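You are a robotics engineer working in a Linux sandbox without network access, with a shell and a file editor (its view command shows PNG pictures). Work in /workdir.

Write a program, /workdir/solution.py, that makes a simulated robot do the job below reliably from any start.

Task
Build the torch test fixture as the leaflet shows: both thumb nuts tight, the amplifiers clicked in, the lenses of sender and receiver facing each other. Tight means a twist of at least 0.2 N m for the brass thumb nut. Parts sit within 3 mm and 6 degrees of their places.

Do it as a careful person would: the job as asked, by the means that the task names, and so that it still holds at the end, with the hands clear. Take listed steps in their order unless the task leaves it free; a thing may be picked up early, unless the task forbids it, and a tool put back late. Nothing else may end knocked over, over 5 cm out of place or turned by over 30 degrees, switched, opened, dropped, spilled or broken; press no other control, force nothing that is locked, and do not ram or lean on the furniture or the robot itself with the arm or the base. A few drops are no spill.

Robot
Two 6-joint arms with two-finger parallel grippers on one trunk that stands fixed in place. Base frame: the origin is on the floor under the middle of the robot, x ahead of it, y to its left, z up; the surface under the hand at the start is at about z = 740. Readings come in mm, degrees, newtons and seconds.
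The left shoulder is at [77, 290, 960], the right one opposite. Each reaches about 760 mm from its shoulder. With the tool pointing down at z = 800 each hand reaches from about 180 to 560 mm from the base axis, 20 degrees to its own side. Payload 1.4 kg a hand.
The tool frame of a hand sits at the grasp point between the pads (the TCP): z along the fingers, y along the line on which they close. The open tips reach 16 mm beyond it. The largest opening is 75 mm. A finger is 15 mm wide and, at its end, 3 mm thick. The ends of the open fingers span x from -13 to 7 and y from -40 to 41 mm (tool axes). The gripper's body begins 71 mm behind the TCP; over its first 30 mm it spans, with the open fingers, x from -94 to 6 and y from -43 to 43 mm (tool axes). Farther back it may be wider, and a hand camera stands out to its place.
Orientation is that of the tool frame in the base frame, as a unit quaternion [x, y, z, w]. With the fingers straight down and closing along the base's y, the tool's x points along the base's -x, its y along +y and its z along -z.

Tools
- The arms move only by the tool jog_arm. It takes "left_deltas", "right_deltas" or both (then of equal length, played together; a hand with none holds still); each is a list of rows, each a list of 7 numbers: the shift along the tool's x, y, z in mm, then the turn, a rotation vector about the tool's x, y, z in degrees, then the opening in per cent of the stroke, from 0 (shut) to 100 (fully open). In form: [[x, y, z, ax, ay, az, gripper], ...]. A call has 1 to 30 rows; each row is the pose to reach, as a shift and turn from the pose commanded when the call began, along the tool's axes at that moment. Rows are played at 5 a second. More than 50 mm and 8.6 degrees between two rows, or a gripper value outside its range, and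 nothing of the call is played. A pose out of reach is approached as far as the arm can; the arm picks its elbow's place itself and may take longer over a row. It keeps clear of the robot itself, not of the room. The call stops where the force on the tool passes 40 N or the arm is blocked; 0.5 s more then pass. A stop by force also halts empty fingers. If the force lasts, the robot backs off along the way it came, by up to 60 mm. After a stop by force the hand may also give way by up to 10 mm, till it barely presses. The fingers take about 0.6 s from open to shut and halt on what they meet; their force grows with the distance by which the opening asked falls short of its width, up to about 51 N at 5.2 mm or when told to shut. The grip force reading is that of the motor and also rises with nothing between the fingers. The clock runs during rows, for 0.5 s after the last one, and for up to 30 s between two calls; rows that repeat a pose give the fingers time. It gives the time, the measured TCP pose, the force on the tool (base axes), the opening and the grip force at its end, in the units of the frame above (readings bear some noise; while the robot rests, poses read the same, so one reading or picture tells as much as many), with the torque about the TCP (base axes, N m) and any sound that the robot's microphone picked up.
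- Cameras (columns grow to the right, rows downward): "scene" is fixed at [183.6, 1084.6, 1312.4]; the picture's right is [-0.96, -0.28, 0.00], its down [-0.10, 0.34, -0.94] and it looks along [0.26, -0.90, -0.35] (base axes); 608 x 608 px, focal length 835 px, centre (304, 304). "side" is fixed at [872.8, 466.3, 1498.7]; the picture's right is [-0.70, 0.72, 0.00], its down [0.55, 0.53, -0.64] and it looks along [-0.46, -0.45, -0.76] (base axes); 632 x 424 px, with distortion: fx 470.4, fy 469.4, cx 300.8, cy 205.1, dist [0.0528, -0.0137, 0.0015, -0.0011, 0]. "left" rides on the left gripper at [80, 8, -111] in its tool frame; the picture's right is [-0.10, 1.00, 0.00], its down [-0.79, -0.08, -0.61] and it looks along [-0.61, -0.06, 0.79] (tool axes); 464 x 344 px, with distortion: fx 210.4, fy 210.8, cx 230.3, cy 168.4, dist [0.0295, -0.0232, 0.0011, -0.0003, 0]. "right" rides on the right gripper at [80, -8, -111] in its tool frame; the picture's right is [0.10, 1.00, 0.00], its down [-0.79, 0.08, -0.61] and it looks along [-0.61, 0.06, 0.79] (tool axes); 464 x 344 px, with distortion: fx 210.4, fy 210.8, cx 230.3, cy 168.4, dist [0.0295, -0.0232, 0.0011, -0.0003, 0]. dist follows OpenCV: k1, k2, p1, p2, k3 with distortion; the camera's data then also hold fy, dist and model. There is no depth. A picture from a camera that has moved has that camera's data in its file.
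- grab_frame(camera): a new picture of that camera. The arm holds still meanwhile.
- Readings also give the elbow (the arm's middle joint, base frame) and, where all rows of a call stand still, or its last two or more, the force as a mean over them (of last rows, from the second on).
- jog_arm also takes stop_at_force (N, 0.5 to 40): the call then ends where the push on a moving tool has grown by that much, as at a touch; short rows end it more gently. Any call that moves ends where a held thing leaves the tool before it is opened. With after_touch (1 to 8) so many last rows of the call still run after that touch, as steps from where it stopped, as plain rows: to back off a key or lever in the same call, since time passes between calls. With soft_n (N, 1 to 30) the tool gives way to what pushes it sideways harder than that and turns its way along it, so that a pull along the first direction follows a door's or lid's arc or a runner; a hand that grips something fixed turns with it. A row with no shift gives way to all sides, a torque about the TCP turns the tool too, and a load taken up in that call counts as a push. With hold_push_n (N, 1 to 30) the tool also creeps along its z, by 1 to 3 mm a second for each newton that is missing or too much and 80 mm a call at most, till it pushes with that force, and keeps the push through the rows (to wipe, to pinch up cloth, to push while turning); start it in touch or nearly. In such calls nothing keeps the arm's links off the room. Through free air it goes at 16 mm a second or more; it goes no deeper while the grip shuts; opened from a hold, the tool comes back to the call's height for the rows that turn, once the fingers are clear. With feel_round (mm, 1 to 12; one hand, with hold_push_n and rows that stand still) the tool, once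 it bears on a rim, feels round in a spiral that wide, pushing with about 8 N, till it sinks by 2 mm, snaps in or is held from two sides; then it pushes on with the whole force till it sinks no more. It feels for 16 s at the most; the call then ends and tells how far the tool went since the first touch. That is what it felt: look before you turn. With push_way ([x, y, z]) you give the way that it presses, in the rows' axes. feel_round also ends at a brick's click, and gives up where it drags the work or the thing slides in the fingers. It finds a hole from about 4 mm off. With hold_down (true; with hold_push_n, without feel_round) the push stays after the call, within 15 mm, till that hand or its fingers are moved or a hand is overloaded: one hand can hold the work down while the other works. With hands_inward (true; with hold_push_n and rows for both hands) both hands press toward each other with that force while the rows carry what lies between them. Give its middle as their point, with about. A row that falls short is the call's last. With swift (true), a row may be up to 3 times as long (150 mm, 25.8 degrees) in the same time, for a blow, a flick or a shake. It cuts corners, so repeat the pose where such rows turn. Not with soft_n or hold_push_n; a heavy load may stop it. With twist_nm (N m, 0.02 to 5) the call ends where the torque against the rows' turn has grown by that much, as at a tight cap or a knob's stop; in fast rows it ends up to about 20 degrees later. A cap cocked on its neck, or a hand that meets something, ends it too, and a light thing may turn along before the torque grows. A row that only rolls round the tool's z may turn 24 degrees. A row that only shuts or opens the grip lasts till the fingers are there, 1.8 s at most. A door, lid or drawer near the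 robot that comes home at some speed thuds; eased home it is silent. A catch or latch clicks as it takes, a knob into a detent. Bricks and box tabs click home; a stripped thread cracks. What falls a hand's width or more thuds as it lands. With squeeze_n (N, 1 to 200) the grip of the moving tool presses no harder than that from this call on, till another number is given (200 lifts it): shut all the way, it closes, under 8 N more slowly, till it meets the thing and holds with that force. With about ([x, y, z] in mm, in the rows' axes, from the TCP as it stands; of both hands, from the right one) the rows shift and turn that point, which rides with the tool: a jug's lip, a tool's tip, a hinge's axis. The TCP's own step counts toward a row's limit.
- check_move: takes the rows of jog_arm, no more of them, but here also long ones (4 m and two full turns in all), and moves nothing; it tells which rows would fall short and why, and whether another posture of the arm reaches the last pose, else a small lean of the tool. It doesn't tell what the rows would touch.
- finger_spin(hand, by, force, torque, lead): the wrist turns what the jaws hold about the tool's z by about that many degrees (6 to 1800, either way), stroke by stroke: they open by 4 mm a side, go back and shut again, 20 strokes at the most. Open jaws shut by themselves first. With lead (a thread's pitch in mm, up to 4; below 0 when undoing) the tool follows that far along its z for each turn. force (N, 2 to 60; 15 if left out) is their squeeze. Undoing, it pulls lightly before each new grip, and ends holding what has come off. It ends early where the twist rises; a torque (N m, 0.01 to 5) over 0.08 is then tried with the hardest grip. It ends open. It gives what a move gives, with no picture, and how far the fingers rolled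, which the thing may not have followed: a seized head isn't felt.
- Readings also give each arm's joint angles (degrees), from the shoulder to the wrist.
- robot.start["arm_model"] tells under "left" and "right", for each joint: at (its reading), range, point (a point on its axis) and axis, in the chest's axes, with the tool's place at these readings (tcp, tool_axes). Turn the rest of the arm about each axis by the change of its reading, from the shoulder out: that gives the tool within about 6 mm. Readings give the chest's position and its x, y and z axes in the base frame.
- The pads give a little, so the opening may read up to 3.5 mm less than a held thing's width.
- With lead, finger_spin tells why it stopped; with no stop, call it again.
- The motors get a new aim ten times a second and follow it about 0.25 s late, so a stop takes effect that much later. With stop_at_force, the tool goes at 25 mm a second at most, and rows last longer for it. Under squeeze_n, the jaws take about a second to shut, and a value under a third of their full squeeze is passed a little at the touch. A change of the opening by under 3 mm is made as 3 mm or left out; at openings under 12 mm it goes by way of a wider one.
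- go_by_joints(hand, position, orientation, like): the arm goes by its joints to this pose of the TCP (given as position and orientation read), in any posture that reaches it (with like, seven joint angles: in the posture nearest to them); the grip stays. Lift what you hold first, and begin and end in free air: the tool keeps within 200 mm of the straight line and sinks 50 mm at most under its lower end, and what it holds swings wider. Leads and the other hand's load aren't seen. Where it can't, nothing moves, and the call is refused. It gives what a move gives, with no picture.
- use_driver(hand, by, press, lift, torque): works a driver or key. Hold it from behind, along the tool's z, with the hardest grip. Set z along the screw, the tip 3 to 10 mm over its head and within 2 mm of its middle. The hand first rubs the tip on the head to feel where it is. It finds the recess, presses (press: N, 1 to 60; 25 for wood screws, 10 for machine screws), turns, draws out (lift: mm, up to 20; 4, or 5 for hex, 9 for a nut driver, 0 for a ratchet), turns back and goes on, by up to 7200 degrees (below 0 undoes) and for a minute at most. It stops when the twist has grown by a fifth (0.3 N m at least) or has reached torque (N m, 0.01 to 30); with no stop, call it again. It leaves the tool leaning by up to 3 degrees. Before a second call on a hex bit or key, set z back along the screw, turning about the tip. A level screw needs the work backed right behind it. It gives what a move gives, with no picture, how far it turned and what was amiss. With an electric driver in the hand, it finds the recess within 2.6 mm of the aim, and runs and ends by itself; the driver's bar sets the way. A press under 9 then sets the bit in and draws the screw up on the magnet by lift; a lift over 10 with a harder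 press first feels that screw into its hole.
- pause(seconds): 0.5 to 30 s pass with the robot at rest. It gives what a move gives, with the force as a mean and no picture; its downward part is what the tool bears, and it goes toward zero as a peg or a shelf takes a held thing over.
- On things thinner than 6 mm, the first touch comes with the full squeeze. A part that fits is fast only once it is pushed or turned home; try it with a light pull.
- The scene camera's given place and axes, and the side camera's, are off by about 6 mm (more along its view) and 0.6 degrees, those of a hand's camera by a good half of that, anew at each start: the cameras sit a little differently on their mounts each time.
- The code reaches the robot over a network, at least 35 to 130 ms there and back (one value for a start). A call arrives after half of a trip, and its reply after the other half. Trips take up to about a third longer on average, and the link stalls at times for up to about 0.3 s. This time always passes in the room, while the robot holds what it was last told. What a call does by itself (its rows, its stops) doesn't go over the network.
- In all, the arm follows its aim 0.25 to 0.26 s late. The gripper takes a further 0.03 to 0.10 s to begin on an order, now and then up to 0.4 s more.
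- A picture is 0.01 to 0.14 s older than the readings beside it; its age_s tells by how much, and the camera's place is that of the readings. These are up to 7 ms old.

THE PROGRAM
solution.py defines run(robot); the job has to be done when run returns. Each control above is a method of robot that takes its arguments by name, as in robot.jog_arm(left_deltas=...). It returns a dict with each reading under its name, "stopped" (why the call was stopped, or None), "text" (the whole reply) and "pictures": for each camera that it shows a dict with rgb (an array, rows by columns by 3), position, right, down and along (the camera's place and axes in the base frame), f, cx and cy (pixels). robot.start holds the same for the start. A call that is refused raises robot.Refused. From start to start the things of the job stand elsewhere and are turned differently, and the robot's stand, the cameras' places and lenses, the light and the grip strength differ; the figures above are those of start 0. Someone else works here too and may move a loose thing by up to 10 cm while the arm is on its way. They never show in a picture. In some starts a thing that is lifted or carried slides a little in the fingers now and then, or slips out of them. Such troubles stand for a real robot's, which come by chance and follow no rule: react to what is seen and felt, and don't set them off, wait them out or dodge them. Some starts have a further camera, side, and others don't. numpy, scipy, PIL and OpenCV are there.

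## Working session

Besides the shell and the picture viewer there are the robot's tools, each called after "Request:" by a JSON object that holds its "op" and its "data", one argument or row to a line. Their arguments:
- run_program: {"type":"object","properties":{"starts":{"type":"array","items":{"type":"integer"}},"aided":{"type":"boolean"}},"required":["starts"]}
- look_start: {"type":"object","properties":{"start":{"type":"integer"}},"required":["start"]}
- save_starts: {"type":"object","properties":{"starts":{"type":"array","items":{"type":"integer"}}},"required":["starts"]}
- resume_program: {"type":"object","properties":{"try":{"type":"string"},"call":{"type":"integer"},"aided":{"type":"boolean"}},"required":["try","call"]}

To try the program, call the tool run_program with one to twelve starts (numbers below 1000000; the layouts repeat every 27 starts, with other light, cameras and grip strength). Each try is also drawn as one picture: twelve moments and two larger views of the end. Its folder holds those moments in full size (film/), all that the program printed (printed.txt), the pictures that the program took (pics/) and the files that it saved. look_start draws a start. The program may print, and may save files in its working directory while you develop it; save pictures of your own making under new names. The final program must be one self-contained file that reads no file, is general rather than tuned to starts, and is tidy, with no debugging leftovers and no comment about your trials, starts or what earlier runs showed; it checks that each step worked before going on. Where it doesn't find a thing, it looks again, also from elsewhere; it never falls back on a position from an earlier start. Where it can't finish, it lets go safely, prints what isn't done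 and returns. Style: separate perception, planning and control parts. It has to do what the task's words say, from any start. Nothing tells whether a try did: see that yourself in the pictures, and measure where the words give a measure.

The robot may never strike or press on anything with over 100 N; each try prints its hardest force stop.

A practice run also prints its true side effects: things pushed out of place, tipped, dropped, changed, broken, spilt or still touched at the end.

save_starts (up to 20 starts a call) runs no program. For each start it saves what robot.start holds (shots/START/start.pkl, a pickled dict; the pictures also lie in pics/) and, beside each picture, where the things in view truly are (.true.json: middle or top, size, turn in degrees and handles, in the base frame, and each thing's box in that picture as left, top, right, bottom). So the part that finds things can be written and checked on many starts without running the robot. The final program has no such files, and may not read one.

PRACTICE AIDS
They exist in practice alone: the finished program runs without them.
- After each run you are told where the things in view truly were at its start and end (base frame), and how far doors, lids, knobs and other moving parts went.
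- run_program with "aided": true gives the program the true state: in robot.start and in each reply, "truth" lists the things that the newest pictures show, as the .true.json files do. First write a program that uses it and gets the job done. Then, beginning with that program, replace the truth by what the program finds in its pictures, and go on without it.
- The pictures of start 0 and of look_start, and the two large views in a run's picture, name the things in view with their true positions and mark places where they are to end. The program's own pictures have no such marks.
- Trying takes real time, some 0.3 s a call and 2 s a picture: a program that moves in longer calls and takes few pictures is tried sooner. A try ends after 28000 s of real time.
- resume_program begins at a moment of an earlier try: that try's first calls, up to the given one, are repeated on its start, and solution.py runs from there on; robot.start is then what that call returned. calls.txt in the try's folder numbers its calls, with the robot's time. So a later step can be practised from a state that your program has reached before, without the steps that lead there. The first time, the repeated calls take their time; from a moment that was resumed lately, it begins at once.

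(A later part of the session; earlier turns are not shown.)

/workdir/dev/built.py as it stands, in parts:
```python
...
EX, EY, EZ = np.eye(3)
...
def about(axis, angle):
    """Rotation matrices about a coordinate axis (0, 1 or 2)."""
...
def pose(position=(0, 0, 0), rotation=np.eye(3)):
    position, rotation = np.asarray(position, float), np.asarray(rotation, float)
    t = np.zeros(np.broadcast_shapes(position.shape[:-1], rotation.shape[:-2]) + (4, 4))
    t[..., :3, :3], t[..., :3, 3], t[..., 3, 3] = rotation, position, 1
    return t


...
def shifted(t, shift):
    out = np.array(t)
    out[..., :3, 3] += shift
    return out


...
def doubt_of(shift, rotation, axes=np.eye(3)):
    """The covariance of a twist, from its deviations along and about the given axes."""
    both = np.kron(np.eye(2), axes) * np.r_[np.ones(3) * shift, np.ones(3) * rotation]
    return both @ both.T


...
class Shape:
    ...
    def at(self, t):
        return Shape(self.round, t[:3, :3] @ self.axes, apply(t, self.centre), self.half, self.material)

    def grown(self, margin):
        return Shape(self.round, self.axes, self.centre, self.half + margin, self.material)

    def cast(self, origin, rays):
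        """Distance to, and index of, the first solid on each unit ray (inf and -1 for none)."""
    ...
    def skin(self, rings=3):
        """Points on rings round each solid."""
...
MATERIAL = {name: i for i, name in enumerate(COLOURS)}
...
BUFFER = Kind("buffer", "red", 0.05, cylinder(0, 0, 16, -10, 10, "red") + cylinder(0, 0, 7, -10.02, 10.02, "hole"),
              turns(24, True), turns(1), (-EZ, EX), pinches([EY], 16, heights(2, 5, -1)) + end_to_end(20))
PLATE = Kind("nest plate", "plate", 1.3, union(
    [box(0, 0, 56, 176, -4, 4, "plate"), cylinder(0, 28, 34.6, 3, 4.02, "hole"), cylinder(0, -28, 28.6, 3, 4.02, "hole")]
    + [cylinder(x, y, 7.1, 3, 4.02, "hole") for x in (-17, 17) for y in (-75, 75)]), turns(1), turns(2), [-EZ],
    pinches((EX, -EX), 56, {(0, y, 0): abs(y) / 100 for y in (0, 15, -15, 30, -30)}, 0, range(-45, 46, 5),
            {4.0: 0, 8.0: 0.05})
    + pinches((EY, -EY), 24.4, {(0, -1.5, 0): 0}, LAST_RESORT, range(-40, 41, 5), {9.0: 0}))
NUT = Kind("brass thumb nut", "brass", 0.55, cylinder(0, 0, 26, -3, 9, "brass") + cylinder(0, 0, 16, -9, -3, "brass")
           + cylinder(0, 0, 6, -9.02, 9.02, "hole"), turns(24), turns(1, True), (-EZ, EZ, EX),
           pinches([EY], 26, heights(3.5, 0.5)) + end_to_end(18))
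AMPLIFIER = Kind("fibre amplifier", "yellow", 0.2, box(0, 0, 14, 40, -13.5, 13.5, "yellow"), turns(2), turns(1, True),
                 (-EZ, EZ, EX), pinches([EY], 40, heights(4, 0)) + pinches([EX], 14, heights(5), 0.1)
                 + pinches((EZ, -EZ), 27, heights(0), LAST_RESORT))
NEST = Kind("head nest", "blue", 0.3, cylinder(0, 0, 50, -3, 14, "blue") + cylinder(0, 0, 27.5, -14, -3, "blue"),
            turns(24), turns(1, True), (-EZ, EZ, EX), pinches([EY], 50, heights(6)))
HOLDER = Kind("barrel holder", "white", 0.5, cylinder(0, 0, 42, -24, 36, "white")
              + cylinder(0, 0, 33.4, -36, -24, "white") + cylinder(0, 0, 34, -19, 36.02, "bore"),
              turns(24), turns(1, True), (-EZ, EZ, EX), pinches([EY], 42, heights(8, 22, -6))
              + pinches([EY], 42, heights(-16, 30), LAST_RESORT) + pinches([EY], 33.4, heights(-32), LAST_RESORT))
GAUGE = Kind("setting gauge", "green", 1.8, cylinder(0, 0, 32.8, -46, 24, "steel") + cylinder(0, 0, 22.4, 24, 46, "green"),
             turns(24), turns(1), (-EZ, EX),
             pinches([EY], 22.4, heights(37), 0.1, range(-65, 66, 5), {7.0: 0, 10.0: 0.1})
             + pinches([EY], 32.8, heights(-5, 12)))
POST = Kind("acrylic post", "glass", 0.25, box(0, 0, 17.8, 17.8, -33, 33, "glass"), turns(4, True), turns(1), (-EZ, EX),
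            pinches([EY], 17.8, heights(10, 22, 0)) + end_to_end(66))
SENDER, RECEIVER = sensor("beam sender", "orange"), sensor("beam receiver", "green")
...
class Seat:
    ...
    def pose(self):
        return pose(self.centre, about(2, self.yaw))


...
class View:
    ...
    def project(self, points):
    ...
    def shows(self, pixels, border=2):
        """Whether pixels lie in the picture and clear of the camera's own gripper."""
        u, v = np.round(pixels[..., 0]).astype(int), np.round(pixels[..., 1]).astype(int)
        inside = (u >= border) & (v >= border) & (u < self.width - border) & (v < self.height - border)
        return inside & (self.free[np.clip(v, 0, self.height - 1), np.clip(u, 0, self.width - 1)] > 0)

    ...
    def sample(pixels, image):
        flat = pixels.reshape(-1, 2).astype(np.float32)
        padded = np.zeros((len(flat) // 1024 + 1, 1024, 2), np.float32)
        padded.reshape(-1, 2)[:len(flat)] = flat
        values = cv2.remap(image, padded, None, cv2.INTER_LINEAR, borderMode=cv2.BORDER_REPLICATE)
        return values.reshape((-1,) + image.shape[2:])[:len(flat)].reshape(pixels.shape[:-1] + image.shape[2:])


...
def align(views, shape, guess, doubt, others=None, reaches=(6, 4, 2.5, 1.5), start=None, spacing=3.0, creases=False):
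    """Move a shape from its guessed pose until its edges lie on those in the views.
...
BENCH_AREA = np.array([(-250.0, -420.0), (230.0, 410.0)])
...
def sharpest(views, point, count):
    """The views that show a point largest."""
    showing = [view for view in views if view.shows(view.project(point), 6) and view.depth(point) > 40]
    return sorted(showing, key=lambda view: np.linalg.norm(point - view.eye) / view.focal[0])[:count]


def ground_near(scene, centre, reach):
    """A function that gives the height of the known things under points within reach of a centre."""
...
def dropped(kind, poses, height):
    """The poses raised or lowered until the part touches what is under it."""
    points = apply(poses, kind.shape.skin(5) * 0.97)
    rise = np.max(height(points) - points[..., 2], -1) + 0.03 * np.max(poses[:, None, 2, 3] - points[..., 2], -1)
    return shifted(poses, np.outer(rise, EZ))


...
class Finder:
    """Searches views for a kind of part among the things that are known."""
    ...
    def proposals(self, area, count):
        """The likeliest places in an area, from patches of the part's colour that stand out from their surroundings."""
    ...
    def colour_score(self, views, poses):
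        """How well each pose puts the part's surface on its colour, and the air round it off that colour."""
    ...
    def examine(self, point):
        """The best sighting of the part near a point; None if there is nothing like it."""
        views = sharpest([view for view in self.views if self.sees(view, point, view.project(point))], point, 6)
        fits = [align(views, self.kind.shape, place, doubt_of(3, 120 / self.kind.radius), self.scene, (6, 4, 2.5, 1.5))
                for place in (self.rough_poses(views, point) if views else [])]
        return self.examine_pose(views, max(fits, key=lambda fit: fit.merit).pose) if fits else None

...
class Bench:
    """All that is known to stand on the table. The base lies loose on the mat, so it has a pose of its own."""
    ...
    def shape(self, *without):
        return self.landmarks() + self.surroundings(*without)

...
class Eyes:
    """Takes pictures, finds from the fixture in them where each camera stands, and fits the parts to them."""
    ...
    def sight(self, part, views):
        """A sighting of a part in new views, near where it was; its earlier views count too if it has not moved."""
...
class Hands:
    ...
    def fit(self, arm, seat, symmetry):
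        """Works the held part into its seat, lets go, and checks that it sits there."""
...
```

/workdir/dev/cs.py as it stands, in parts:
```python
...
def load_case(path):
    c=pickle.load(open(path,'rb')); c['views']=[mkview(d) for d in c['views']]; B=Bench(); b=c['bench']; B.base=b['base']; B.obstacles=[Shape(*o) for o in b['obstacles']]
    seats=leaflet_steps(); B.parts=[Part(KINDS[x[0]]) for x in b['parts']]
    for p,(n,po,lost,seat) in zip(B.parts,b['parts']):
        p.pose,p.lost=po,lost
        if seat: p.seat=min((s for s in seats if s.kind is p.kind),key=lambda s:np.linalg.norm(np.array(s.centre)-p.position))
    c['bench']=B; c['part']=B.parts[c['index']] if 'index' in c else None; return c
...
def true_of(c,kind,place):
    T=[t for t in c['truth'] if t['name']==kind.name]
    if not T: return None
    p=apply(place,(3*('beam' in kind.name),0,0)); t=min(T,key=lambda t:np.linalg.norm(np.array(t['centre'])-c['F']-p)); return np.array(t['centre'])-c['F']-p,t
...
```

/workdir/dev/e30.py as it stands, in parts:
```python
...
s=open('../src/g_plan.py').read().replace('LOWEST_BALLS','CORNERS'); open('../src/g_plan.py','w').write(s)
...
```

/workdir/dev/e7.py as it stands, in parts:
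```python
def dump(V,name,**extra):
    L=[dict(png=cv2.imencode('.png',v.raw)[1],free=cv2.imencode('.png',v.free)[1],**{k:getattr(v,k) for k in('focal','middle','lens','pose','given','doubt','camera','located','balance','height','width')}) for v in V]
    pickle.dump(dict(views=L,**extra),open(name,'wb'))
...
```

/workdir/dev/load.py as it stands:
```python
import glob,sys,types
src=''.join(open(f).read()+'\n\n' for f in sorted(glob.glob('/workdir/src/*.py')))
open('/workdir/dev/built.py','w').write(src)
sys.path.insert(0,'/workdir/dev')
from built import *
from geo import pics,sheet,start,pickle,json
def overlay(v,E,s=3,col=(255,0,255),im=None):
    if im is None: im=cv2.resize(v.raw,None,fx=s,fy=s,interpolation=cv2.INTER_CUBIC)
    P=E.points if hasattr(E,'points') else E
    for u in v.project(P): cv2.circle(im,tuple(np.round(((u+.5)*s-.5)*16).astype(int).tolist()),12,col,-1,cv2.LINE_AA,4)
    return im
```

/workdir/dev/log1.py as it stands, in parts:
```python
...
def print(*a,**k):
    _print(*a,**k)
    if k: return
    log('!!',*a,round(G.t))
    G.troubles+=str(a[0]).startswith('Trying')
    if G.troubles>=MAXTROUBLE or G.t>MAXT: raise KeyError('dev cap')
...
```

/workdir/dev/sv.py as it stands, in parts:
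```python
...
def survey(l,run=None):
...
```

```bash
cd /workdir && cat src/d_vision.py
```

```text
# ----------------------------------------------------------------------------
# Perception: pictures and the edges of known solids in them
# ----------------------------------------------------------------------------
SWELL, CREASE_CONTRAST = 0.35, np.array([0, 0, 0, 0.58])


class View:
    """A picture with its lens and the camera's pose (x right, y down, z along)."""

    def __init__(self, picture, balance=np.ones(3)):
        self.raw = np.asarray(picture["rgb"])[..., :3]
        self.height, self.width = self.raw.shape[:2]
        self.focal = np.array([picture["f"], picture.get("fy", picture["f"])], float)
        self.middle = np.array([picture["cx"], picture["cy"]], float)
        self.lens = np.array(picture.get("dist", np.zeros(5)), float)
        self.given = pose(picture["position"], Rotation.from_matrix(
            np.stack([picture["right"], picture["down"], picture["along"]], 1)).as_matrix())
        self.pose, self.doubt, self.located = self.given, doubt_of(0.01, 0.01), False
        self.camera, self.posture = None, None
        self.free = np.ones((self.height, self.width), np.uint8)
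        self.set_balance(balance)

    def set_balance(self, balance):
        self.balance = balance.astype(np.float32)
        self.light = cv2.GaussianBlur((self.raw * self.balance / 128) ** 2.2, (0, 0), 0.5)

    def image(self, blur):
        return cv2.GaussianBlur(self.raw * self.balance, (0, 0), blur)

    def taken_as_exact(self):
        exact = copy.copy(self)
        exact.doubt = doubt_of(0.005, 0.002)
        return exact

    @property
    def eye(self):
        return self.pose[:3, 3]

    def depth(self, points):
        return (points - self.eye) @ self.pose[:3, 2]

    def project(self, points):
        local = (np.asarray(points, float) - self.eye) @ self.pose[:3, :3]
        depth = np.maximum(local[..., 2], 1e-3)
        x, y = np.clip(local[..., 0] / depth, -9, 9), np.clip(local[..., 1] / depth, -9, 9)
        k1, k2, p1, p2, k3 = self.lens
        r2 = np.minimum(x * x + y * y, 2.2)
        radial = 1 + r2 * (k1 + r2 * (k2 + r2 * k3))
        bent = np.stack([x * radial + 2 * p1 * x * y + p2 * (r2 + 2 * x * x),
                         y * radial + 2 * p2 * x * y + p1 * (r2 + 2 * y * y)], -1)
        return bent * self.focal + self.middle

    def rays(self, pixels):
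        matrix = np.array([[self.focal[0], 0, self.middle[0]], [0, self.focal[1], self.middle[1]], [0, 0, 1]])
        flat = cv2.undistortPoints(np.asarray(pixels, float).reshape(-1, 1, 2), matrix, self.lens)[:, 0]
        return unit(np.c_[flat, np.ones(len(flat))]) @ self.pose[:3, :3].T

    def on_level(self, pixels, height):
        rays = self.rays(pixels)
        return self.eye + rays * ((height - self.eye[2]) / np.minimum(rays[:, 2], -1e-3))[:, None]

    def shows(self, pixels, border=2):
        """Whether pixels lie in the picture and clear of the camera's own gripper."""
        u, v = np.round(pixels[..., 0]).astype(int), np.round(pixels[..., 1]).astype(int)
        inside = (u >= border) & (v >= border) & (u < self.width - border) & (v < self.height - border)
        return inside & (self.free[np.clip(v, 0, self.height - 1), np.clip(u, 0, self.width - 1)] > 0)

    @staticmethod
    def sample(pixels, image):
        flat = pixels.reshape(-1, 2).astype(np.float32)
        padded = np.zeros((len(flat) // 1024 + 1, 1024, 2), np.float32)
        padded.reshape(-1, 2)[:len(flat)] = flat
        values = cv2.remap(image, padded, None, cv2.INTER_LINEAR, borderMode=cv2.BORDER_REPLICATE)
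        return values.reshape((-1,) + image.shape[2:])[:len(flat)].reshape(pixels.shape[:-1] + image.shape[2:])


@dataclass
class Edges:
    """Points on a shape's outline, with the colour step that each should show in the picture."""
    points: np.ndarray
    across: np.ndarray
    contrast: np.ndarray
    found: np.ndarray = None
    weight: np.ndarray = None

    def __len__(self):
        return len(self.points)

    def moved(self, t):
        return replace(self, points=apply(t, self.points), across=self.across @ t[:3, :3].T)


def visible_edges(view, shape, others=None, spacing=3.0, creases=False):
    """The edges of shape that the view shows, given the other solids round it."""
    scene = shape if others is None else shape + others
    points, tangents, owner = shape.outline(view.eye, spacing / view.focal[0], creases)
    keep = view.shows(view.project(points)) & (view.depth(points) > 30)
    points, tangents, owner = points[keep], tangents[keep], owner[keep]
    rays, distance = unit(points - view.eye), np.linalg.norm(points - view.eye, axis=1)
    side = unit(np.cross(rays, tangents))
    step = side * 0.35 / view.focal[0]
    depth, index = scene.cast(view.eye, unit(np.r_[rays - step, rays + step]))
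    depth, index = depth.reshape(2, -1), index.reshape(2, -1)
    slack = 1.0 + distance * 0.01
    own = (index == owner) & (np.abs(depth - distance) < 4 * slack)
    flip = own[1] & ~own[0]
    side[flip] *= -1
    beyond_index, beyond_depth = np.where(flip, index[0], index[1]), np.where(flip, depth[0], depth[1])
    inner = shape.material[owner]
    outer = np.where(beyond_index >= 0, scene.material[beyond_index], MATERIAL["room"])
    keep = (own[0] != own[1]) & (beyond_depth > distance - slack) & (CONTRAST[inner, outer].any(1))
    contrast = np.where(keep[:, None], CONTRAST[inner, outer], CREASE_CONTRAST)
    keep |= creases & own[0] & own[1] & (shape.half[owner, 2] > 1)
    return Edges(points[keep], side[keep], contrast[keep])


def edge_normals(view, edges):
    """The edges' pixels, their outward normals there, and the pixel shift along these per mm in space."""
    pixels = view.project(edges.points)
    local = view.project(edges.points[:, None] + np.eye(3) * 0.1) - pixels[:, None]
    tangent = np.einsum("nij,ni->nj", local, np.cross(edges.across, unit(edges.points - view.eye)))
    normal = unit(tangent[:, ::-1] * [1, -1])
    normal *= np.sign(np.einsum("nij,ni,nj->n", local, edges.across, normal))[:, None]
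    return pixels, normal, np.einsum("nij,nj->ni", local, normal) * 10


def edge_profiles(view, edges, pixels, normal, reach):
    """How strongly the expected colour step shows at each half pixel along the normals; 1 is a clear edge."""
    offsets = np.arange(-reach - 1, reach + 1.01, 0.5)
    line = pixels[:, None] + normal[:, None] * offsets[:, None]
    sideways = (normal[:, ::-1] * [1, -1])[:, None]
    colours = sum(view.sample(line + s * sideways, view.light) for s in (-1, 0, 1)) / 3
    step = colours[:, :-3] - colours[:, 3:]
    slope = np.where(edges.contrast[:, 3:] > 0, np.linalg.norm(step, axis=2) * edges.contrast[:, 3:],
                     np.einsum("nkc,nc->nk", step, edges.contrast[:, :3]))
    level = colours.mean((1, 2))[:, None] + 0.1
    clear = view.shows(line, 0)
    return (offsets[:-3] + offsets[3:]) / 2, slope / level / 0.26 * (clear[:, :-3] & clear[:, 3:])


def peaks_of(slope):
    inner = slope[:, 1:-1]
    return inner * ((inner >= slope[:, :-2]) & (inner > slope[:, 2:]) & (np.minimum(slope[:, :-2], slope[:, 2:]) > 0))


def match_edges(view, edges, reach):
    """Look for each edge within reach pixels of where it should be."""
    pixels, normal, _ = edge_normals(view, edges)
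    offsets, slope = edge_profiles(view, edges, pixels, normal, reach)
    strength = peaks_of(slope)
    best = np.argmax(np.sqrt(strength) * np.exp(-0.5 * (offsets[1:-1] / reach) ** 2), 1)
    rows = np.arange(len(edges))
    before, top, after = (slope[rows, best + k] for k in range(3))
    fine = 0.25 * (after - before) / np.maximum(2 * top - before - after, 1e-6)
    edges.found = pixels + normal * (offsets[best + 1] + np.clip(fine, -0.25, 0.25))[:, None]
    edges.weight = np.clip((strength[rows, best] - 0.15) / 0.85, 0, 1)
    return edges


def edge_jacobian(edges, gradient, centre):
    return np.c_[gradient, np.radians(np.cross(edges.points - centre, gradient))]


def edge_equations(view, edges, centre, scale):
    """Normal equations for the twist (mm, degrees about centre) that takes the edges to where they were found.

    Blur and shadow make an outline look a little fat or thin all round, which is allowed for."""
    pixels, normal, gradient = edge_normals(view, edges)
    error = np.sum((edges.found - pixels) * normal, 1)
    weight = edges.weight / (1 + (error / scale) ** 2) ** 2
    columns = np.c_[edge_jacobian(edges, gradient, centre), error]
    swelling = weight @ columns
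    products = columns.T * weight @ columns - np.outer(swelling, swelling) / (weight.sum() + (scale / SWELL) ** 2)
    return products[:6, :6] / scale ** 2, products[:6, 6] / scale ** 2, weight


@dataclass
class Fit:
    """A pose found in pictures, what the edges tell about it, and how many of those expected were seen."""
    pose: np.ndarray
    information: np.ndarray
    seen: float
    expected: int

    @property
    def share(self):
        return self.seen / (self.expected + 5)

    @property
    def merit(self):
        return self.seen - 0.25 * self.expected


def align(views, shape, guess, doubt, others=None, reaches=(6, 4, 2.5, 1.5), start=None, spacing=3.0, creases=False):
    """Move a shape from its guessed pose until its edges lie on those in the views.

    Each view may be off by its own doubt, so each gets a slack of its own."""
    current, trust = guess if start is None else start, np.linalg.inv(doubt)
    slack = np.zeros((len(views), 6))
    levers = [carry_over(guess[:3, 3] - view.eye) for view in views]
    give = [lever @ view.doubt @ lever.T for lever, view in zip(levers, views)]
    for reach in reaches:
        places = [nudged(current, s) for s in slack]
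        edges = [visible_edges(view, shape.at(place), others, spacing, creases) for view, place in zip(views, places)]
        matched = [match_edges(view, e, reach).moved(inverse(place)) for view, e, place in zip(views, edges, places)]
        for _ in range(2):
            terms, seen = [], 0.0
            for view, edges, s, g in zip(views, matched, slack, give):
                place = nudged(current, s)
                matrix, vector, weight = edge_equations(view, edges.moved(place), place[:3, 3], 0.45 + 0.33 * reach)
                softened = np.linalg.inv(np.eye(6) + matrix @ g)
                terms.append((softened @ matrix, softened @ (vector + matrix @ s)))
                seen += weight.sum()
            information = sum(matrix for matrix, _ in terms)
            step = np.linalg.solve(information + trust,
                                   sum(vector for _, vector in terms) - trust @ twist_between(guess, current))
            slack = np.array([g @ (vector - matrix @ step) for g, (matrix, vector) in zip(give, terms)])
            current = nudged(current, step)
    return Fit(current, information, seen, sum(map(len, matched)))


def search(view, shape, guess, doubt, others, reach, keep=3):
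    """A few promising poses to start from, for a shape that may lie up to reach pixels off."""
    edges = visible_edges(view, shape.at(guess), others, 7.0)
    if len(edges) < 10:
        return [guess]
    pixels, normal, gradient = edge_normals(view, edges)
    offsets, slope = edge_profiles(view, edges, pixels, normal, reach)
    strength = np.clip(peaks_of(slope), 0, 1).astype(np.float32)
    jacobian, root = edge_jacobian(edges, gradient, guess[:3, 3]), np.linalg.cholesky(doubt)
    random, rows = np.random.default_rng(0), np.arange(len(edges))
    best = np.zeros((1, 6))
    for scatter, blur, count in ((1.2, 3.0, 3000), (0.3, 1.8, 1200), (0.12, 1.0, 1200)):
        smooth = cv2.GaussianBlur(strength, (0, 1), 2 * blur) * 5 * blur
        draws = best[np.arange(count) % len(best)] + scatter * random.normal(size=(count, 6))
        columns = np.round((draws @ root.T @ jacobian.T - offsets[1]) * 2).astype(int)
        inside = (columns >= 0) & (columns < smooth.shape[1])
        score = np.sum(np.minimum(smooth, 1)[rows, columns * inside] * inside, 1) - 0.5 * np.sum(draws ** 2, 1)
        best = draws[np.argsort(-score)[:24]]
    return [nudged(guess, root @ draw) for draw in best[::len(best) // keep]]


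def locate_camera(view, landmarks, others, doubt):
    """Where the camera stands, from the landmarks in its picture; the fit's pose is the camera's."""
    origin = pose(view.eye)
    shape, exact = landmarks.at(inverse(origin)), view.taken_as_exact()
    blur = view.focal[0] * (np.sqrt(np.trace(doubt[:3, :3])) / 250 + np.radians(np.sqrt(np.trace(doubt[3:, 3:]))))
    starts = search(exact, shape, origin, doubt, others, min(int(2.2 * blur), 45)) if blur > 3.5 else [origin]
    fit = max((align([exact], shape, origin, doubt, others, (5, 3, 1.5), start, 4.0) for start in starts),
              key=lambda f: f.seen)
    return replace(fit, pose=origin @ inverse(fit.pose) @ view.pose)


def silhouette(view, centres, radii, margin):
    """The pixels that the hull of some balls covers, grown by a margin in mm."""
    angle = np.radians(np.arange(0, 360, 45))
    ring = np.c_[np.cos(angle), np.sin(angle)] @ view.pose[:3, :2].T
    points = (centres[:, None] + ring * (radii + margin)[:, None, None]).reshape(-1, 3)
    pixels = view.project(points[view.depth(points) > 25])
    mask = np.zeros((view.height, view.width), np.uint8)
    if len(pixels) > 2:
        cv2.fillConvexPoly(mask, cv2.convexHull(np.round(pixels * 16).astype(np.int32)), 255, cv2.LINE_AA, 4)
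    return mask


def mat_balance(view, scene):
    """The gains that make the mat a neutral grey in this camera, or None if too little of it shows."""
    pixels = np.mgrid[4:view.width:8, 4:view.height:8].reshape(2, -1).T.astype(float)
    index = scene.cast(view.eye, view.rays(pixels))[1]
    on_mat = pixels[(index >= 0) & (scene.material[index] == MATERIAL["mat"]) & view.shows(pixels)]
    return 110 / np.median(view.sample(on_mat, view.raw), 0) if len(on_mat) > 60 else None


TIP_BLUR = np.array([0.3, 0.0, 2.4])  # the thin, rounded tips look this much shorter than they are


def find_mount(views, mount, opening):
    """Where a hand's camera truly sits in the tool's frame, from the fingertips that all its pictures show."""
    view = copy.copy(views[0])
    view.pose = mount
    backdrop = np.percentile([v.raw.mean(2) for v in views], 70, axis=0).astype(np.float32)
    slopes, shifts = [], []
    for side in (1, -1):
        balls = (FINGERTIP[:, :3] + opening / 2 * EY) * (1, side, 1)
        apex = balls[3]
        u, v = np.round(view.project(apex)).astype(int)
        template = 255 - silhouette(view, balls, FINGERTIP[:, 3], 0.3)[v - 8:v + 20, u - 12:u + 12].astype(np.float32)
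        match = cv2.matchTemplate(backdrop[v - 24:v + 36, u - 28:u + 28], template, cv2.TM_CCOEFF_NORMED)
        _, quality, _, best = cv2.minMaxLoc(cv2.resize(match, None, fx=8, fy=8, interpolation=cv2.INTER_CUBIC))
        if quality < 0.6:
            return None
        shifts.append((np.array(best) + 0.5) / 8 - 16.5)
        slopes.append((view.project(apex - np.eye(3)) - view.project(apex)).T)
    return shifted(mount, np.linalg.lstsq(np.concatenate(slopes), np.concatenate(shifts), rcond=None)[0] - TIP_BLUR)
```

```bash
cd /workdir && sed -n 95,243p src/a_geometry.py; cat dev/sv.py dev/det.py; ls runs/027_start143 | head -5; ls runs/027_start143/*.pkl | wc -l; du -sh runs; df -h . | tail -1
```

```text
    FIELDS = ("round", "axes", "centre", "half", "material")

    def __init__(self, *arrays):
        self.round, self.axes, self.centre, self.half, self.material = arrays

    def __len__(self):
        return len(self.round)

    def __add__(self, other):
        return Shape(*(np.concatenate([getattr(self, f), getattr(other, f)]) for f in self.FIELDS))

    def __getitem__(self, which):
        return Shape(*(getattr(self, f)[which] for f in self.FIELDS))

    def at(self, t):
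        return Shape(self.round, t[:3, :3] @ self.axes, apply(t, self.centre), self.half, self.material)

    def grown(self, margin):
        return Shape(self.round, self.axes, self.centre, self.half + margin, self.material)

    def cast(self, origin, rays):
        """Distance to, and index of, the first solid on each unit ray (inf and -1 for none)."""
        offset = self.centre - origin
        miss = np.sum(offset ** 2, 1) - (rays @ offset.T) ** 2
        ray, solid = np.nonzero(miss < np.sum(self.half ** 2, 1))
        o = -np.einsum("mi,mij->mj", offset, self.axes)[solid]
        d = np.einsum("ni,nij->nj", rays[ray], self.axes[solid])
        d[np.abs(d) < 1e-9] = 1e-9
        half = self.half[solid]
        near, far = (-np.sign(d) * half - o) / d, (np.sign(d) * half - o) / d
        a = d[:, 0] ** 2 + d[:, 1] ** 2
        b = (o[:, 0] * d[:, 0] + o[:, 1] * d[:, 1]) / a
        square = b ** 2 - (o[:, 0] ** 2 + o[:, 1] ** 2 - half[:, 0] ** 2) / a
        root, curved = np.sqrt(np.abs(square)), self.round[solid]
        enter = np.where(curved, np.maximum(-b - root, near[:, 2]), near.max(1))
        leave = np.where(curved, np.minimum(-b + root, far[:, 2]), far.min(1))
        hits = np.flatnonzero((enter < leave) & (enter > 0) & (~curved | (square > 0)))
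        hits = hits[np.argsort(-enter[hits])]
        depth, index = np.full(len(rays), np.inf), np.full(len(rays), -1)
        depth[ray[hits]], index[ray[hits]] = enter[hits], solid[hits]
        return depth, index

    def distance(self, points, limit=60.0):
        """Signed distance from each point to the shape, up to a limit."""
        flat = np.ascontiguousarray(points.reshape(-1, 3).T, np.float32)
        best = np.full(flat.shape[1], limit, np.float32)
        reach = np.einsum("nij,nj->ni", np.abs(self.axes), self.half) + limit
        low, high = np.float32(self.centre - reach), np.float32(self.centre + reach)
        for i in np.flatnonzero(np.all((low < flat.max(1, initial=-1e9)) & (high > flat.min(1, initial=1e9)), 1)):
            near = np.flatnonzero(np.all((flat > low[i, :, None]) & (flat < high[i, :, None]), 0))
            out = np.abs(self.axes[i].T @ (flat[:, near] - self.centre[i, :, None]))
            if self.round[i]:
                out[0], out[1] = np.sqrt(out[0] ** 2 + out[1] ** 2), -1e3
            out -= self.half[i, :, None]
            gap = np.sqrt(np.sum(np.maximum(out, 0) ** 2, 0)) + np.minimum(out.max(0), 0)
            best[near] = np.minimum(best[near], gap)
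        return best.reshape(points.shape[:-1])

    def lowest(self):
        upward = np.abs(self.axes[:, 2]) * self.half
        drop = np.where(self.round, np.hypot(upward[:, 0], upward[:, 1]) + upward[:, 2], upward.sum(1))
        return np.min(self.centre[:, 2] - drop)

    def skin(self, rings=3):
        """Points on rings round each solid."""
        angle = np.radians(np.arange(0, 360, 45))
        circle = np.c_[np.cos(angle), np.sin(angle)]
        points = []
        for curved, axes, centre, half in zip(self.round, self.axes, self.centre, self.half):
            grid = np.array(list(itertools.product(*(np.linspace(-1, 1, 3 + int(h / 16) // 2 * 2) for h in half[:2]))))
            ring = circle if curved else grid[np.abs(grid).max(1) == 1]
            local = [np.c_[ring, np.full(len(ring), z)] for z in np.linspace(-1, 1, rings)]
            points.append(np.concatenate(local) * half @ axes.T + centre)
        return np.concatenate(points)

    def outline(self, eye, spacing, creases=False):
        """Points, tangents and solid indices along all that could be an edge when seen from eye.

        The spacing is an angle in radians; creases are the edges between two faces that both show."""
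        points, tangents, owners = [], [], []
        for i, (curved, axes, centre, half) in enumerate(zip(self.round, self.axes, self.centre, self.half)):
            local_eye = (eye - centre) @ axes
            step = spacing * max(np.linalg.norm(local_eye), 100.0)
            p, t = (rim_lines if curved else box_lines)(half, local_eye, step, np.logical_or if creases else np.logical_xor)
            points.append(p @ axes.T + centre)
            tangents.append(t @ axes.T)
            owners.append(np.full(len(p), i))
        return np.concatenate(points), np.concatenate(tangents), np.concatenate(owners)


def spread(half_length, step):
    count = int(2 * half_length / step + 0.4)
    return (np.arange(count) - (count - 1) / 2) * (2 * half_length / (count + 0.6))


def box_lines(half, eye, step, is_edge):
    points, tangents = [np.zeros((0, 3))], [np.zeros((0, 3))]
    for axis in range(3):
        i, j = (axis + 1) % 3, (axis + 2) % 3
        along = spread(half[axis], step)
        for a, b in ((1, 1), (1, -1), (-1, 1), (-1, -1)):
            if is_edge(a * eye[i] > half[i], b * eye[j] > half[j]):
                p = np.empty((len(along), 3))
                p[:, axis], p[:, i], p[:, j] = along, a * half[i], b * half[j]
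                points.append(p)
                tangents.append(np.tile(np.eye(3)[axis], (len(p), 1)))
    return np.concatenate(points), np.concatenate(tangents)


def rim_lines(half, eye, step, is_edge):
    radius, height = half[0], half[2]
    angle = np.linspace(0, 2 * np.pi, max(int(2 * np.pi * radius / step), 6), endpoint=False)
    out = np.c_[np.cos(angle), np.sin(angle), 0 * angle]
    facing = out @ eye > radius
    points, tangents = [], []
    for end in (1, -1):
        rim = out[is_edge(facing, end * eye[2] > height)]
        points.append(rim * radius + EZ * end * height)
        tangents.append(np.c_[-rim[:, 1], rim[:, 0], rim[:, 2]])
    away = np.hypot(eye[0], eye[1])
    for side in (1, -1) if away > radius * 1.05 else ():
        a = np.arctan2(eye[1], eye[0]) + side * np.arccos(radius / away)
        along = spread(height, step)
        points.append(np.outer(along, EZ) + [radius * np.cos(a), radius * np.sin(a), 0])
        tangents.append(np.tile(EZ, (len(along), 1)))
    return np.concatenate(points), np.concatenate(tangents)


def solid(curved, centre, half, material, axes=np.eye(3)):
    return Shape(np.array([curved]), np.array([axes], float), np.array([centre], float),
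                 np.array([half], float), np.array([MATERIAL[material]]))


def box(x, y, length, width, low, high, material):
    return solid(False, (x, y, (low + high) / 2), (length / 2, width / 2, (high - low) / 2), material)


def cylinder(x, y, diameter, low, high, material):
    return solid(True, (x, y, (low + high) / 2), (diameter / 2, diameter / 2, (high - low) / 2), material)


def frame(x, y, length, width, wall, low, high, material):
    """Four walls round an opening of the given length and width."""
    return union([box(x + s * (length + wall) / 2, y, wall, width + 2 * wall, low, high, material) for s in (1, -1)]
                 + [box(x, y + s * (width + wall) / 2, length + 2 * wall, wall, low, high, material) for s in (1, -1)])


def union(shapes):
    return functools.reduce(Shape.__add__, shapes)
from cs import *
import p1
RUNS={int(f.split('start')[1])%27:f.split('/')[-1] for r in('020','025','026') for f in glob.glob(f'/workdir/runs/{r}_start*')}
def survey(l,run=None):
    c=load_case(cpath(run or RUNS[l],1)); T=p1.truth(l); pl=[t for t in T if t['name']=='nest plate'][0]['centre']
    c['truth'],c['F']=T,np.array([pl[0]+150,pl[1],0.]); c['bench'].obstacles[0]=ROBOT_STAND.at(c['arms'][0]['cal']['first_stand']@pose(-foot('left')))
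    lf=[l for l in open(f'/workdir/runs/{run or RUNS[l]}/log.txt') if l.startswith('leaflet')]
    import os; f=f'/workdir/dev/lf_{run or RUNS[l]}.pkl'
    if not os.path.exists(f): s=find_leaflet(c['views']); pickle.dump([getattr(s,k) for k in Shape.FIELDS],open(f,'wb'))
    s=Shape(*pickle.load(open(f,'rb')))
    if s.half[0,0]<10: s.centre=s.centre+74*s.axes[:,:,0]; s.half=s.half+[[74,0,0]]
    c['bench'].obstacles.append(s); return c
def crops(c,p,k=4,half=60,s=3):
    V=sharpest(c['views'],np.array(p,float),k); ims=[]
    for v in V+[V[0]]*(k-len(V)):
        u=v.project(p); x0,y0=np.clip(u-half,0,[v.width-2*half,v.height-2*half]).astype(int)
        im=cv2.resize(v.raw[y0:y0+2*half,x0:x0+2*half],None,fx=s,fy=s,interpolation=cv2.INTER_CUBIC); cv2.circle(im,tuple(((u-(x0,y0))*s).astype(int).tolist()),2,(255,0,255),-1); ims.append(im)
    return ims
if __name__=='__main__':
    c=survey(19); ims=crops(c,(-62,-345,752))+crops(c,(208,111,749))
    c=survey(23); ims+=crops(c,(-3,-365,762))+crops(c,(115,194,764))
    save(ims,'t7.png',4)
from sv import *
import time,types,sys
nm=lambda k:k.name.split()[-1][:4]
def work(l):
    t0=time.time(); c=survey(l); B=Bench(); B.obstacles=c['bench'].obstacles
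    Eyes.take_stock(types.SimpleNamespace(bench=B),c['views'])
    o=f'{l:2d}'; used=set()
    for t in c['truth']:
        p0=np.array(t['centre'])-c['F']; m=[p for p in B.parts if p.kind.name==t['name'] and not p.lost and p not in used and np.linalg.norm(p.position-p0)<12]
        if not m: o+=f" MISS {t['name'].split()[-1]}{p0.round()}T{t['tilt']}"; continue
        p=m[0]; used.add(p); tilt=angle_between(p.pose[:3,2],EZ); dt=abs(tilt-t['tilt']); dt=min(dt,abs(180-tilt-t['tilt'])) if p.kind in(BUFFER,POST) else dt
        if p.belief<SURE_BELIEF or dt>12: o+=f" {nm(p.kind)}(b{p.belief:.2f} l{p.lead:.0f}{f' T{tilt:.0f}/%d'%t['tilt'] if dt>12 else ''})"
    for p in B.parts:
        if not p.lost and p not in used: o+=f' FALSE {nm(p.kind)}{p.position.round()}b{p.belief:.2f}'
    pickle.dump([(p.kind.name,p.pose,p.lost,p.belief) for p in B.parts],open(f'/workdir/dev/det_{l}.pkl','wb'))
    return o+f' t={time.time()-t0:.0f}'
if __name__=='__main__':
    import multiprocessing as mp
    print('\n'.join(mp.Pool(2).map(work,[int(a) for a in sys.argv[1:]] or range(27),1)))
calls.txt
case_001_survey.pkl
case_002_sight_send.pkl
case_003_sight_send.pkl
case_004_sight_send.pkl
244
5.7G	runs
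/dev/vda        252G  8.0G   74G  10% /
```

```bash
cd /workdir/dev && cat > rb.py <<'EOF'
"""collect true / false fits for calibrating belief"""
from cs import *
import sys,types,random
nm=lambda k:k.name.split()[-1][:4]
def work(f):
    c=load_case(f); p=c['part']
    if c['result'] is None: return []
    r=true_of(c,p.kind,c['result']); R=[]
    if r is None: return []
    E=types.SimpleNamespace(bench=c['bench'])
    R.append((f,nm(p.kind),bool(p.seat),np.linalg.norm(r[0]),c['result'],'real'))
    if not p.seat:
        rng=np.random.default_rng(int(f.split('case_')[1][:3])); T=np.array([np.array(t['centre'])-c['F'] for t in c['truth'] if t['name']==p.kind.name]); P0=p.pose; oth=c['bench'].shape(p)
        for _ in range(10):
            a=rng.uniform(0,360); P=shifted(P0,about(2,a)@EX*rng.uniform(p.kind.radius*1.5+15,p.kind.radius*1.5+50))
            if np.linalg.norm(T-P[:3,3],axis=1).min()<p.kind.radius*1.5+10: continue
            P=dropped(p.kind,P[None],ground_near(oth,P[:3,3],p.kind.radius+20))[0]
            if P[2,3]>P0[2,3]+10: continue
            p.pose=P; s=Eyes.sight(E,p,c['views'])
            if s: R.append((f,nm(p.kind),False,np.linalg.norm(T-s.fit.pose[:3,3],axis=1).min(),s.fit.pose,'fake'))
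            break
    return R
if __name__=='__main__':
    import multiprocessing as mp
    fs=glob.glob('/workdir/runs/027*/case_*_sight_*.pkl')+glob.glob('/workdir/runs/020*/case_*_sight_*.pkl'); random.seed(0); random.shuffle(fs)
    by=collections.defaultdict(list)
    for f in fs: by[f.split('_')[-1]].append(f)
    print({k:len(v) for k,v in by.items()})
    fs=sum((v[:130 if k[:4] in('post','gaug','hold') else 35] for k,v in by.items()),[]); print(len(fs))
    pickle.dump(sum(mp.Pool(2).map(work,fs,4),[]),open('rb.pkl','wb'))
EOF
export OMP_NUM_THREADS=1; time python3 rb.py
```

```text
{'gaug.pkl': 301, 'send.pkl': 51, 'nut.pkl': 211, 'buff.pkl': 201, 'post.pkl': 310, 'hold.pkl': 242, 'ampl.pkl': 225, 'nest.pkl': 50, 'plat.pkl': 38, 'rece.pkl': 99}
635
real	0m59.739s
user	1m47.111s
sys	0m8.996s
```

```bash
cd /workdir/dev && cat > rb2.py <<'EOF'
from cs import *
from sv import survey
import sys,types,random
nm=lambda k:k.name.split()[-1][:4]
def comps(F,views,place):
    shape=F.kind.shape.at(place); out=[]
    for view in views:
        corners=view.project(shape.grown(6).skin())
        pixels=np.stack(np.meshgrid(*np.linspace(corners.min(0),corners.max(0),40).T),-1).reshape(-1,2)
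        area=np.prod(np.ptp(corners,axis=0))/1600
        rays=view.rays(pixels)
        depth,index=shape.cast(view.eye,rays); core=shape.grown(-1).cast(view.eye,rays)[1]>=0; hd,hi=shape.grown(5).cast(view.eye,rays); near=shape.grown(1.5).cast(view.eye,rays)[1]>=0
        open_=view.shows(pixels)&(hd<view.sample(pixels,F.ranges[view])+8)
        row=[]
        for m in F.materials:
            like=view.sample(pixels,F.maps[view,m]); ins=open_&core&(shape.material[index]==MATERIAL[m]); ring=open_&~near&(shape.material[hi]==MATERIAL[m])
            row.append((area,ins.sum(),like[ins].sum(),np.abs(like[ins]).sum(),ring.sum(),np.maximum(like[ring],0).sum()))
        out.append(row)
    return np.array(out)
def work(r):
    f,n,seated,d,P,tag=r; c=load_case(f); p=c['part']; V=sharpest(c['views'],P[:3,3],9); oth=c['bench'].shape(p)
    if not V: return None
    F=Finder(V,oth,p.kind); fit=align(V,p.kind.shape,P,doubt_of(.3,.5),oth,(2.5,1.5))
    return dict(f=f,n=n,seated=seated,d=d,tag=tag,nv=len(V),old=F.colour_score(V,P[None])[0],share=fit.share,exp=fit.expected,C=comps(F,V,P))
def work2(l):
    c=survey(l); B=Bench(); B.obstacles=c['bench'].obstacles; R=[]
    for p,(n,P,lost,b) in zip(B.parts,pickle.load(open(f'det_{l}.pkl','rb'))):
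        if p.kind in(PLATE,NEST,SENDER,AMPLIFIER,NUT,BUFFER) and not lost: p.pose,p.lost=P,False
    for k in (GAUGE,HOLDER,RECEIVER,POST):
        F=Finder(c['views'],B.shape(),k); T=[np.array(t['centre'])-c['F'] for t in c['truth'] if t['name']==k.name]
        for i,pt in enumerate(F.proposals(BENCH_AREA,6 if k in (HOLDER,POST) else 3)):
            s=F.examine(pt)
            if s: R.append(dict(f=l,n=nm(k),seated=False,d=min(np.linalg.norm(s.fit.pose[:3,3]-t) for t in T),tag='survey',nv=len(s.views),old=F.colour_score(s.views,s.fit.pose[None])[0],share=s.fit.share,exp=s.fit.expected,C=comps(F,s.views,s.fit.pose),P=s.fit.pose))
    return R
if __name__=='__main__':
    import multiprocessing as mp
    R=[r for r in mp.Pool(2).map(work,pickle.load(open('rb.pkl','rb')),4) if r]
    pickle.dump(R,open('rb2.pkl','wb'))
    pickle.dump(sum(mp.Pool(2).map(work2,range(27),1),[]),open('rb3.pkl','wb'))
EOF
export OMP_NUM_THREADS=1; time python3 rb2.py
```

```text
real	7m3.812s
user	11m20.852s
sys	0m27.877s
```

```bash
cd /workdir/dev && cat > rb4.py <<'EOF'
import pickle,numpy as np,collections
np.set_printoptions(precision=2,suppress=True,linewidth=200)
R=pickle.load(open('rb2.pkl','rb'))+pickle.load(open('rb3.pkl','rb'))
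def new(r,p=0.5,k=0.15,ring=0.3,c=0,mw=(1,1)):
    C=r['C']; w=(C[...,0]*np.maximum(C[...,1],1))**p/np.maximum(C[...,1],1)*np.array(mw)[:C.shape[1]]
    inside=(w*C[...,2]).sum()/((w*(C[...,3]+k*C[...,1])).sum()+c+1e-6)
    out=(w*C[...,5]).sum()/((w*C[...,4]).sum()+1e-6)
    return inside-ring*out
def rep(f,name):
    print(name)
    for n in ('post','gaug','hold','rece','ampl','nut','buff','send','nest','plat'):
        for sv in (0,1):
            rs=[r for r in R if r['n']==n and (r['tag']=='survey')==sv]
            if not rs: continue
            t=np.array([f(r) for r in rs if r['d']<6.5]); x=np.array([f(r) for r in rs if r['d']>25])
            if len(x)==0: x=np.zeros(1)
            auc=np.mean(t[:,None]>x[None])
            print(' ',n,'SV'*sv or '  ',len(t),np.percentile(t,[0,3,10,25,50]),'|',len(x),np.percentile(x,[50,75,90,97,100]),f'auc {auc:.3f}')
if __name__=='__main__':
    rep(lambda r:r['old']+r['share']+.25*(r['n'] in('post','gaug')),'old')
    rep(lambda r:new(r)+r['share'],'new')
EOF
python3 rb4.py
```

```text
old
  post    107 [0.48 0.5  0.56 0.68 0.88] | 90 [0.01 0.25 0.29 0.55 0.92] auc 0.990
  post SV 57 [0.77 0.78 0.96 1.1  1.39] | 94 [0.75 0.88 1.   1.04 1.09] auc 0.958
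  gaug    101 [0.13 0.36 0.51 0.68 0.95] | 94 [-0.11  0.25  0.45  0.73  0.8 ] auc 0.964
  gaug SV 26 [0.78 0.81 0.95 1.09 1.16] | 43 [0.82 0.86 0.91 1.   1.05] auc 0.953
  hold    87 [-0.08  0.46  0.63  0.68  0.75] | 27 [0.   0.14 0.36 0.42 0.49] auc 0.986
  hold SV 45 [0.8  0.83 0.89 0.96 1.09] | 82 [0.23 0.32 0.45 0.56 0.85] auc 0.999
  rece    25 [0.72 0.79 0.9  1.   1.16] | 30 [-0.74 -0.6  -0.59 -0.41  0.46] auc 1.000
  rece SV 39 [0.76 0.89 0.93 1.06 1.22] | 23 [0.36 0.45 0.5  0.56 0.57] auc 1.000
  ampl    35 [1.16 1.18 1.21 1.26 1.33] | 26 [-0.71 -0.52 -0.1   0.3   0.39] auc 1.000
  nut    35 [0.54 0.58 0.71 0.89 1.06] | 18 [-0.59 -0.56 -0.19 -0.06 -0.02] auc 1.000
  buff    33 [0.   0.89 1.06 1.12 1.24] | 23 [-0.74 -0.68 -0.59  0.    0.  ] auc 0.997
  send    35 [1.02 1.03 1.1  1.24 1.41] | 20 [-0.65 -0.53 -0.4  -0.33 -0.25] auc 1.000
  nest    35 [0.38 0.78 1.02 1.14 1.22] | 14 [-0.74 -0.67 -0.53 -0.06  0.24] auc 1.000
  plat    35 [0.99 1.02 1.07 1.19 1.25] | 18 [-0.    0.21  0.29  0.47  0.64] auc 1.000
new
  post    107 [0.59 0.66 0.74 0.86 0.98] | 90 [-0.66  0.    0.02  0.28  0.91] auc 0.996
  post SV 57 [0.79 0.84 0.91 0.98 1.19] | 94 [0.58 0.76 0.84 0.88 0.91] auc 0.991
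  gaug    101 [0.51 0.66 0.83 0.98 1.07] | 94 [-0.57  0.    0.47  0.61  0.64] auc 0.998
  gaug SV 26 [0.8  0.82 0.86 0.89 0.97] | 43 [0.49 0.61 0.69 0.76 0.85] auc 0.998
  hold    87 [-0.39  0.3   0.62  0.86  0.96] | 27 [-0.39 -0.07  0.01  0.52  0.78] auc 0.983
  hold SV 45 [0.93 0.97 1.07 1.12 1.28] | 82 [0.17 0.42 0.62 0.78 1.01] auc 0.999
  rece    25 [0.88 0.93 1.1  1.18 1.29] | 30 [-0.87 -0.87 -0.85 -0.62  0.75] auc 1.000
  rece SV 39 [0.9  0.94 1.03 1.19 1.32] | 23 [0.42 0.64 0.67 0.72 0.8 ] auc 1.000
  ampl    35 [1.19 1.27 1.33 1.44 1.48] | 26 [-0.87 -0.86 -0.43  0.32  0.47] auc 1.000
  nut    35 [1.02 1.02 1.06 1.14 1.25] | 18 [-0.86 -0.85 -0.82 -0.63 -0.44] auc 1.000
  buff    33 [0.   0.96 1.21 1.31 1.39] | 23 [-0.87 -0.87 -0.8   0.    0.  ] auc 0.997
  send    35 [1.21 1.27 1.38 1.46 1.57] | 20 [-0.86 -0.84 -0.83 -0.74 -0.69] auc 1.000
  nest    35 [0.54 0.94 1.29 1.39 1.49] | 14 [-0.85 -0.82 -0.64 -0.16  0.12] auc 1.000
  plat    35 [1.17 1.19 1.26 1.36 1.42] | 18 [-0.18  0.25  0.53  0.86  1.07] auc 1.000
```

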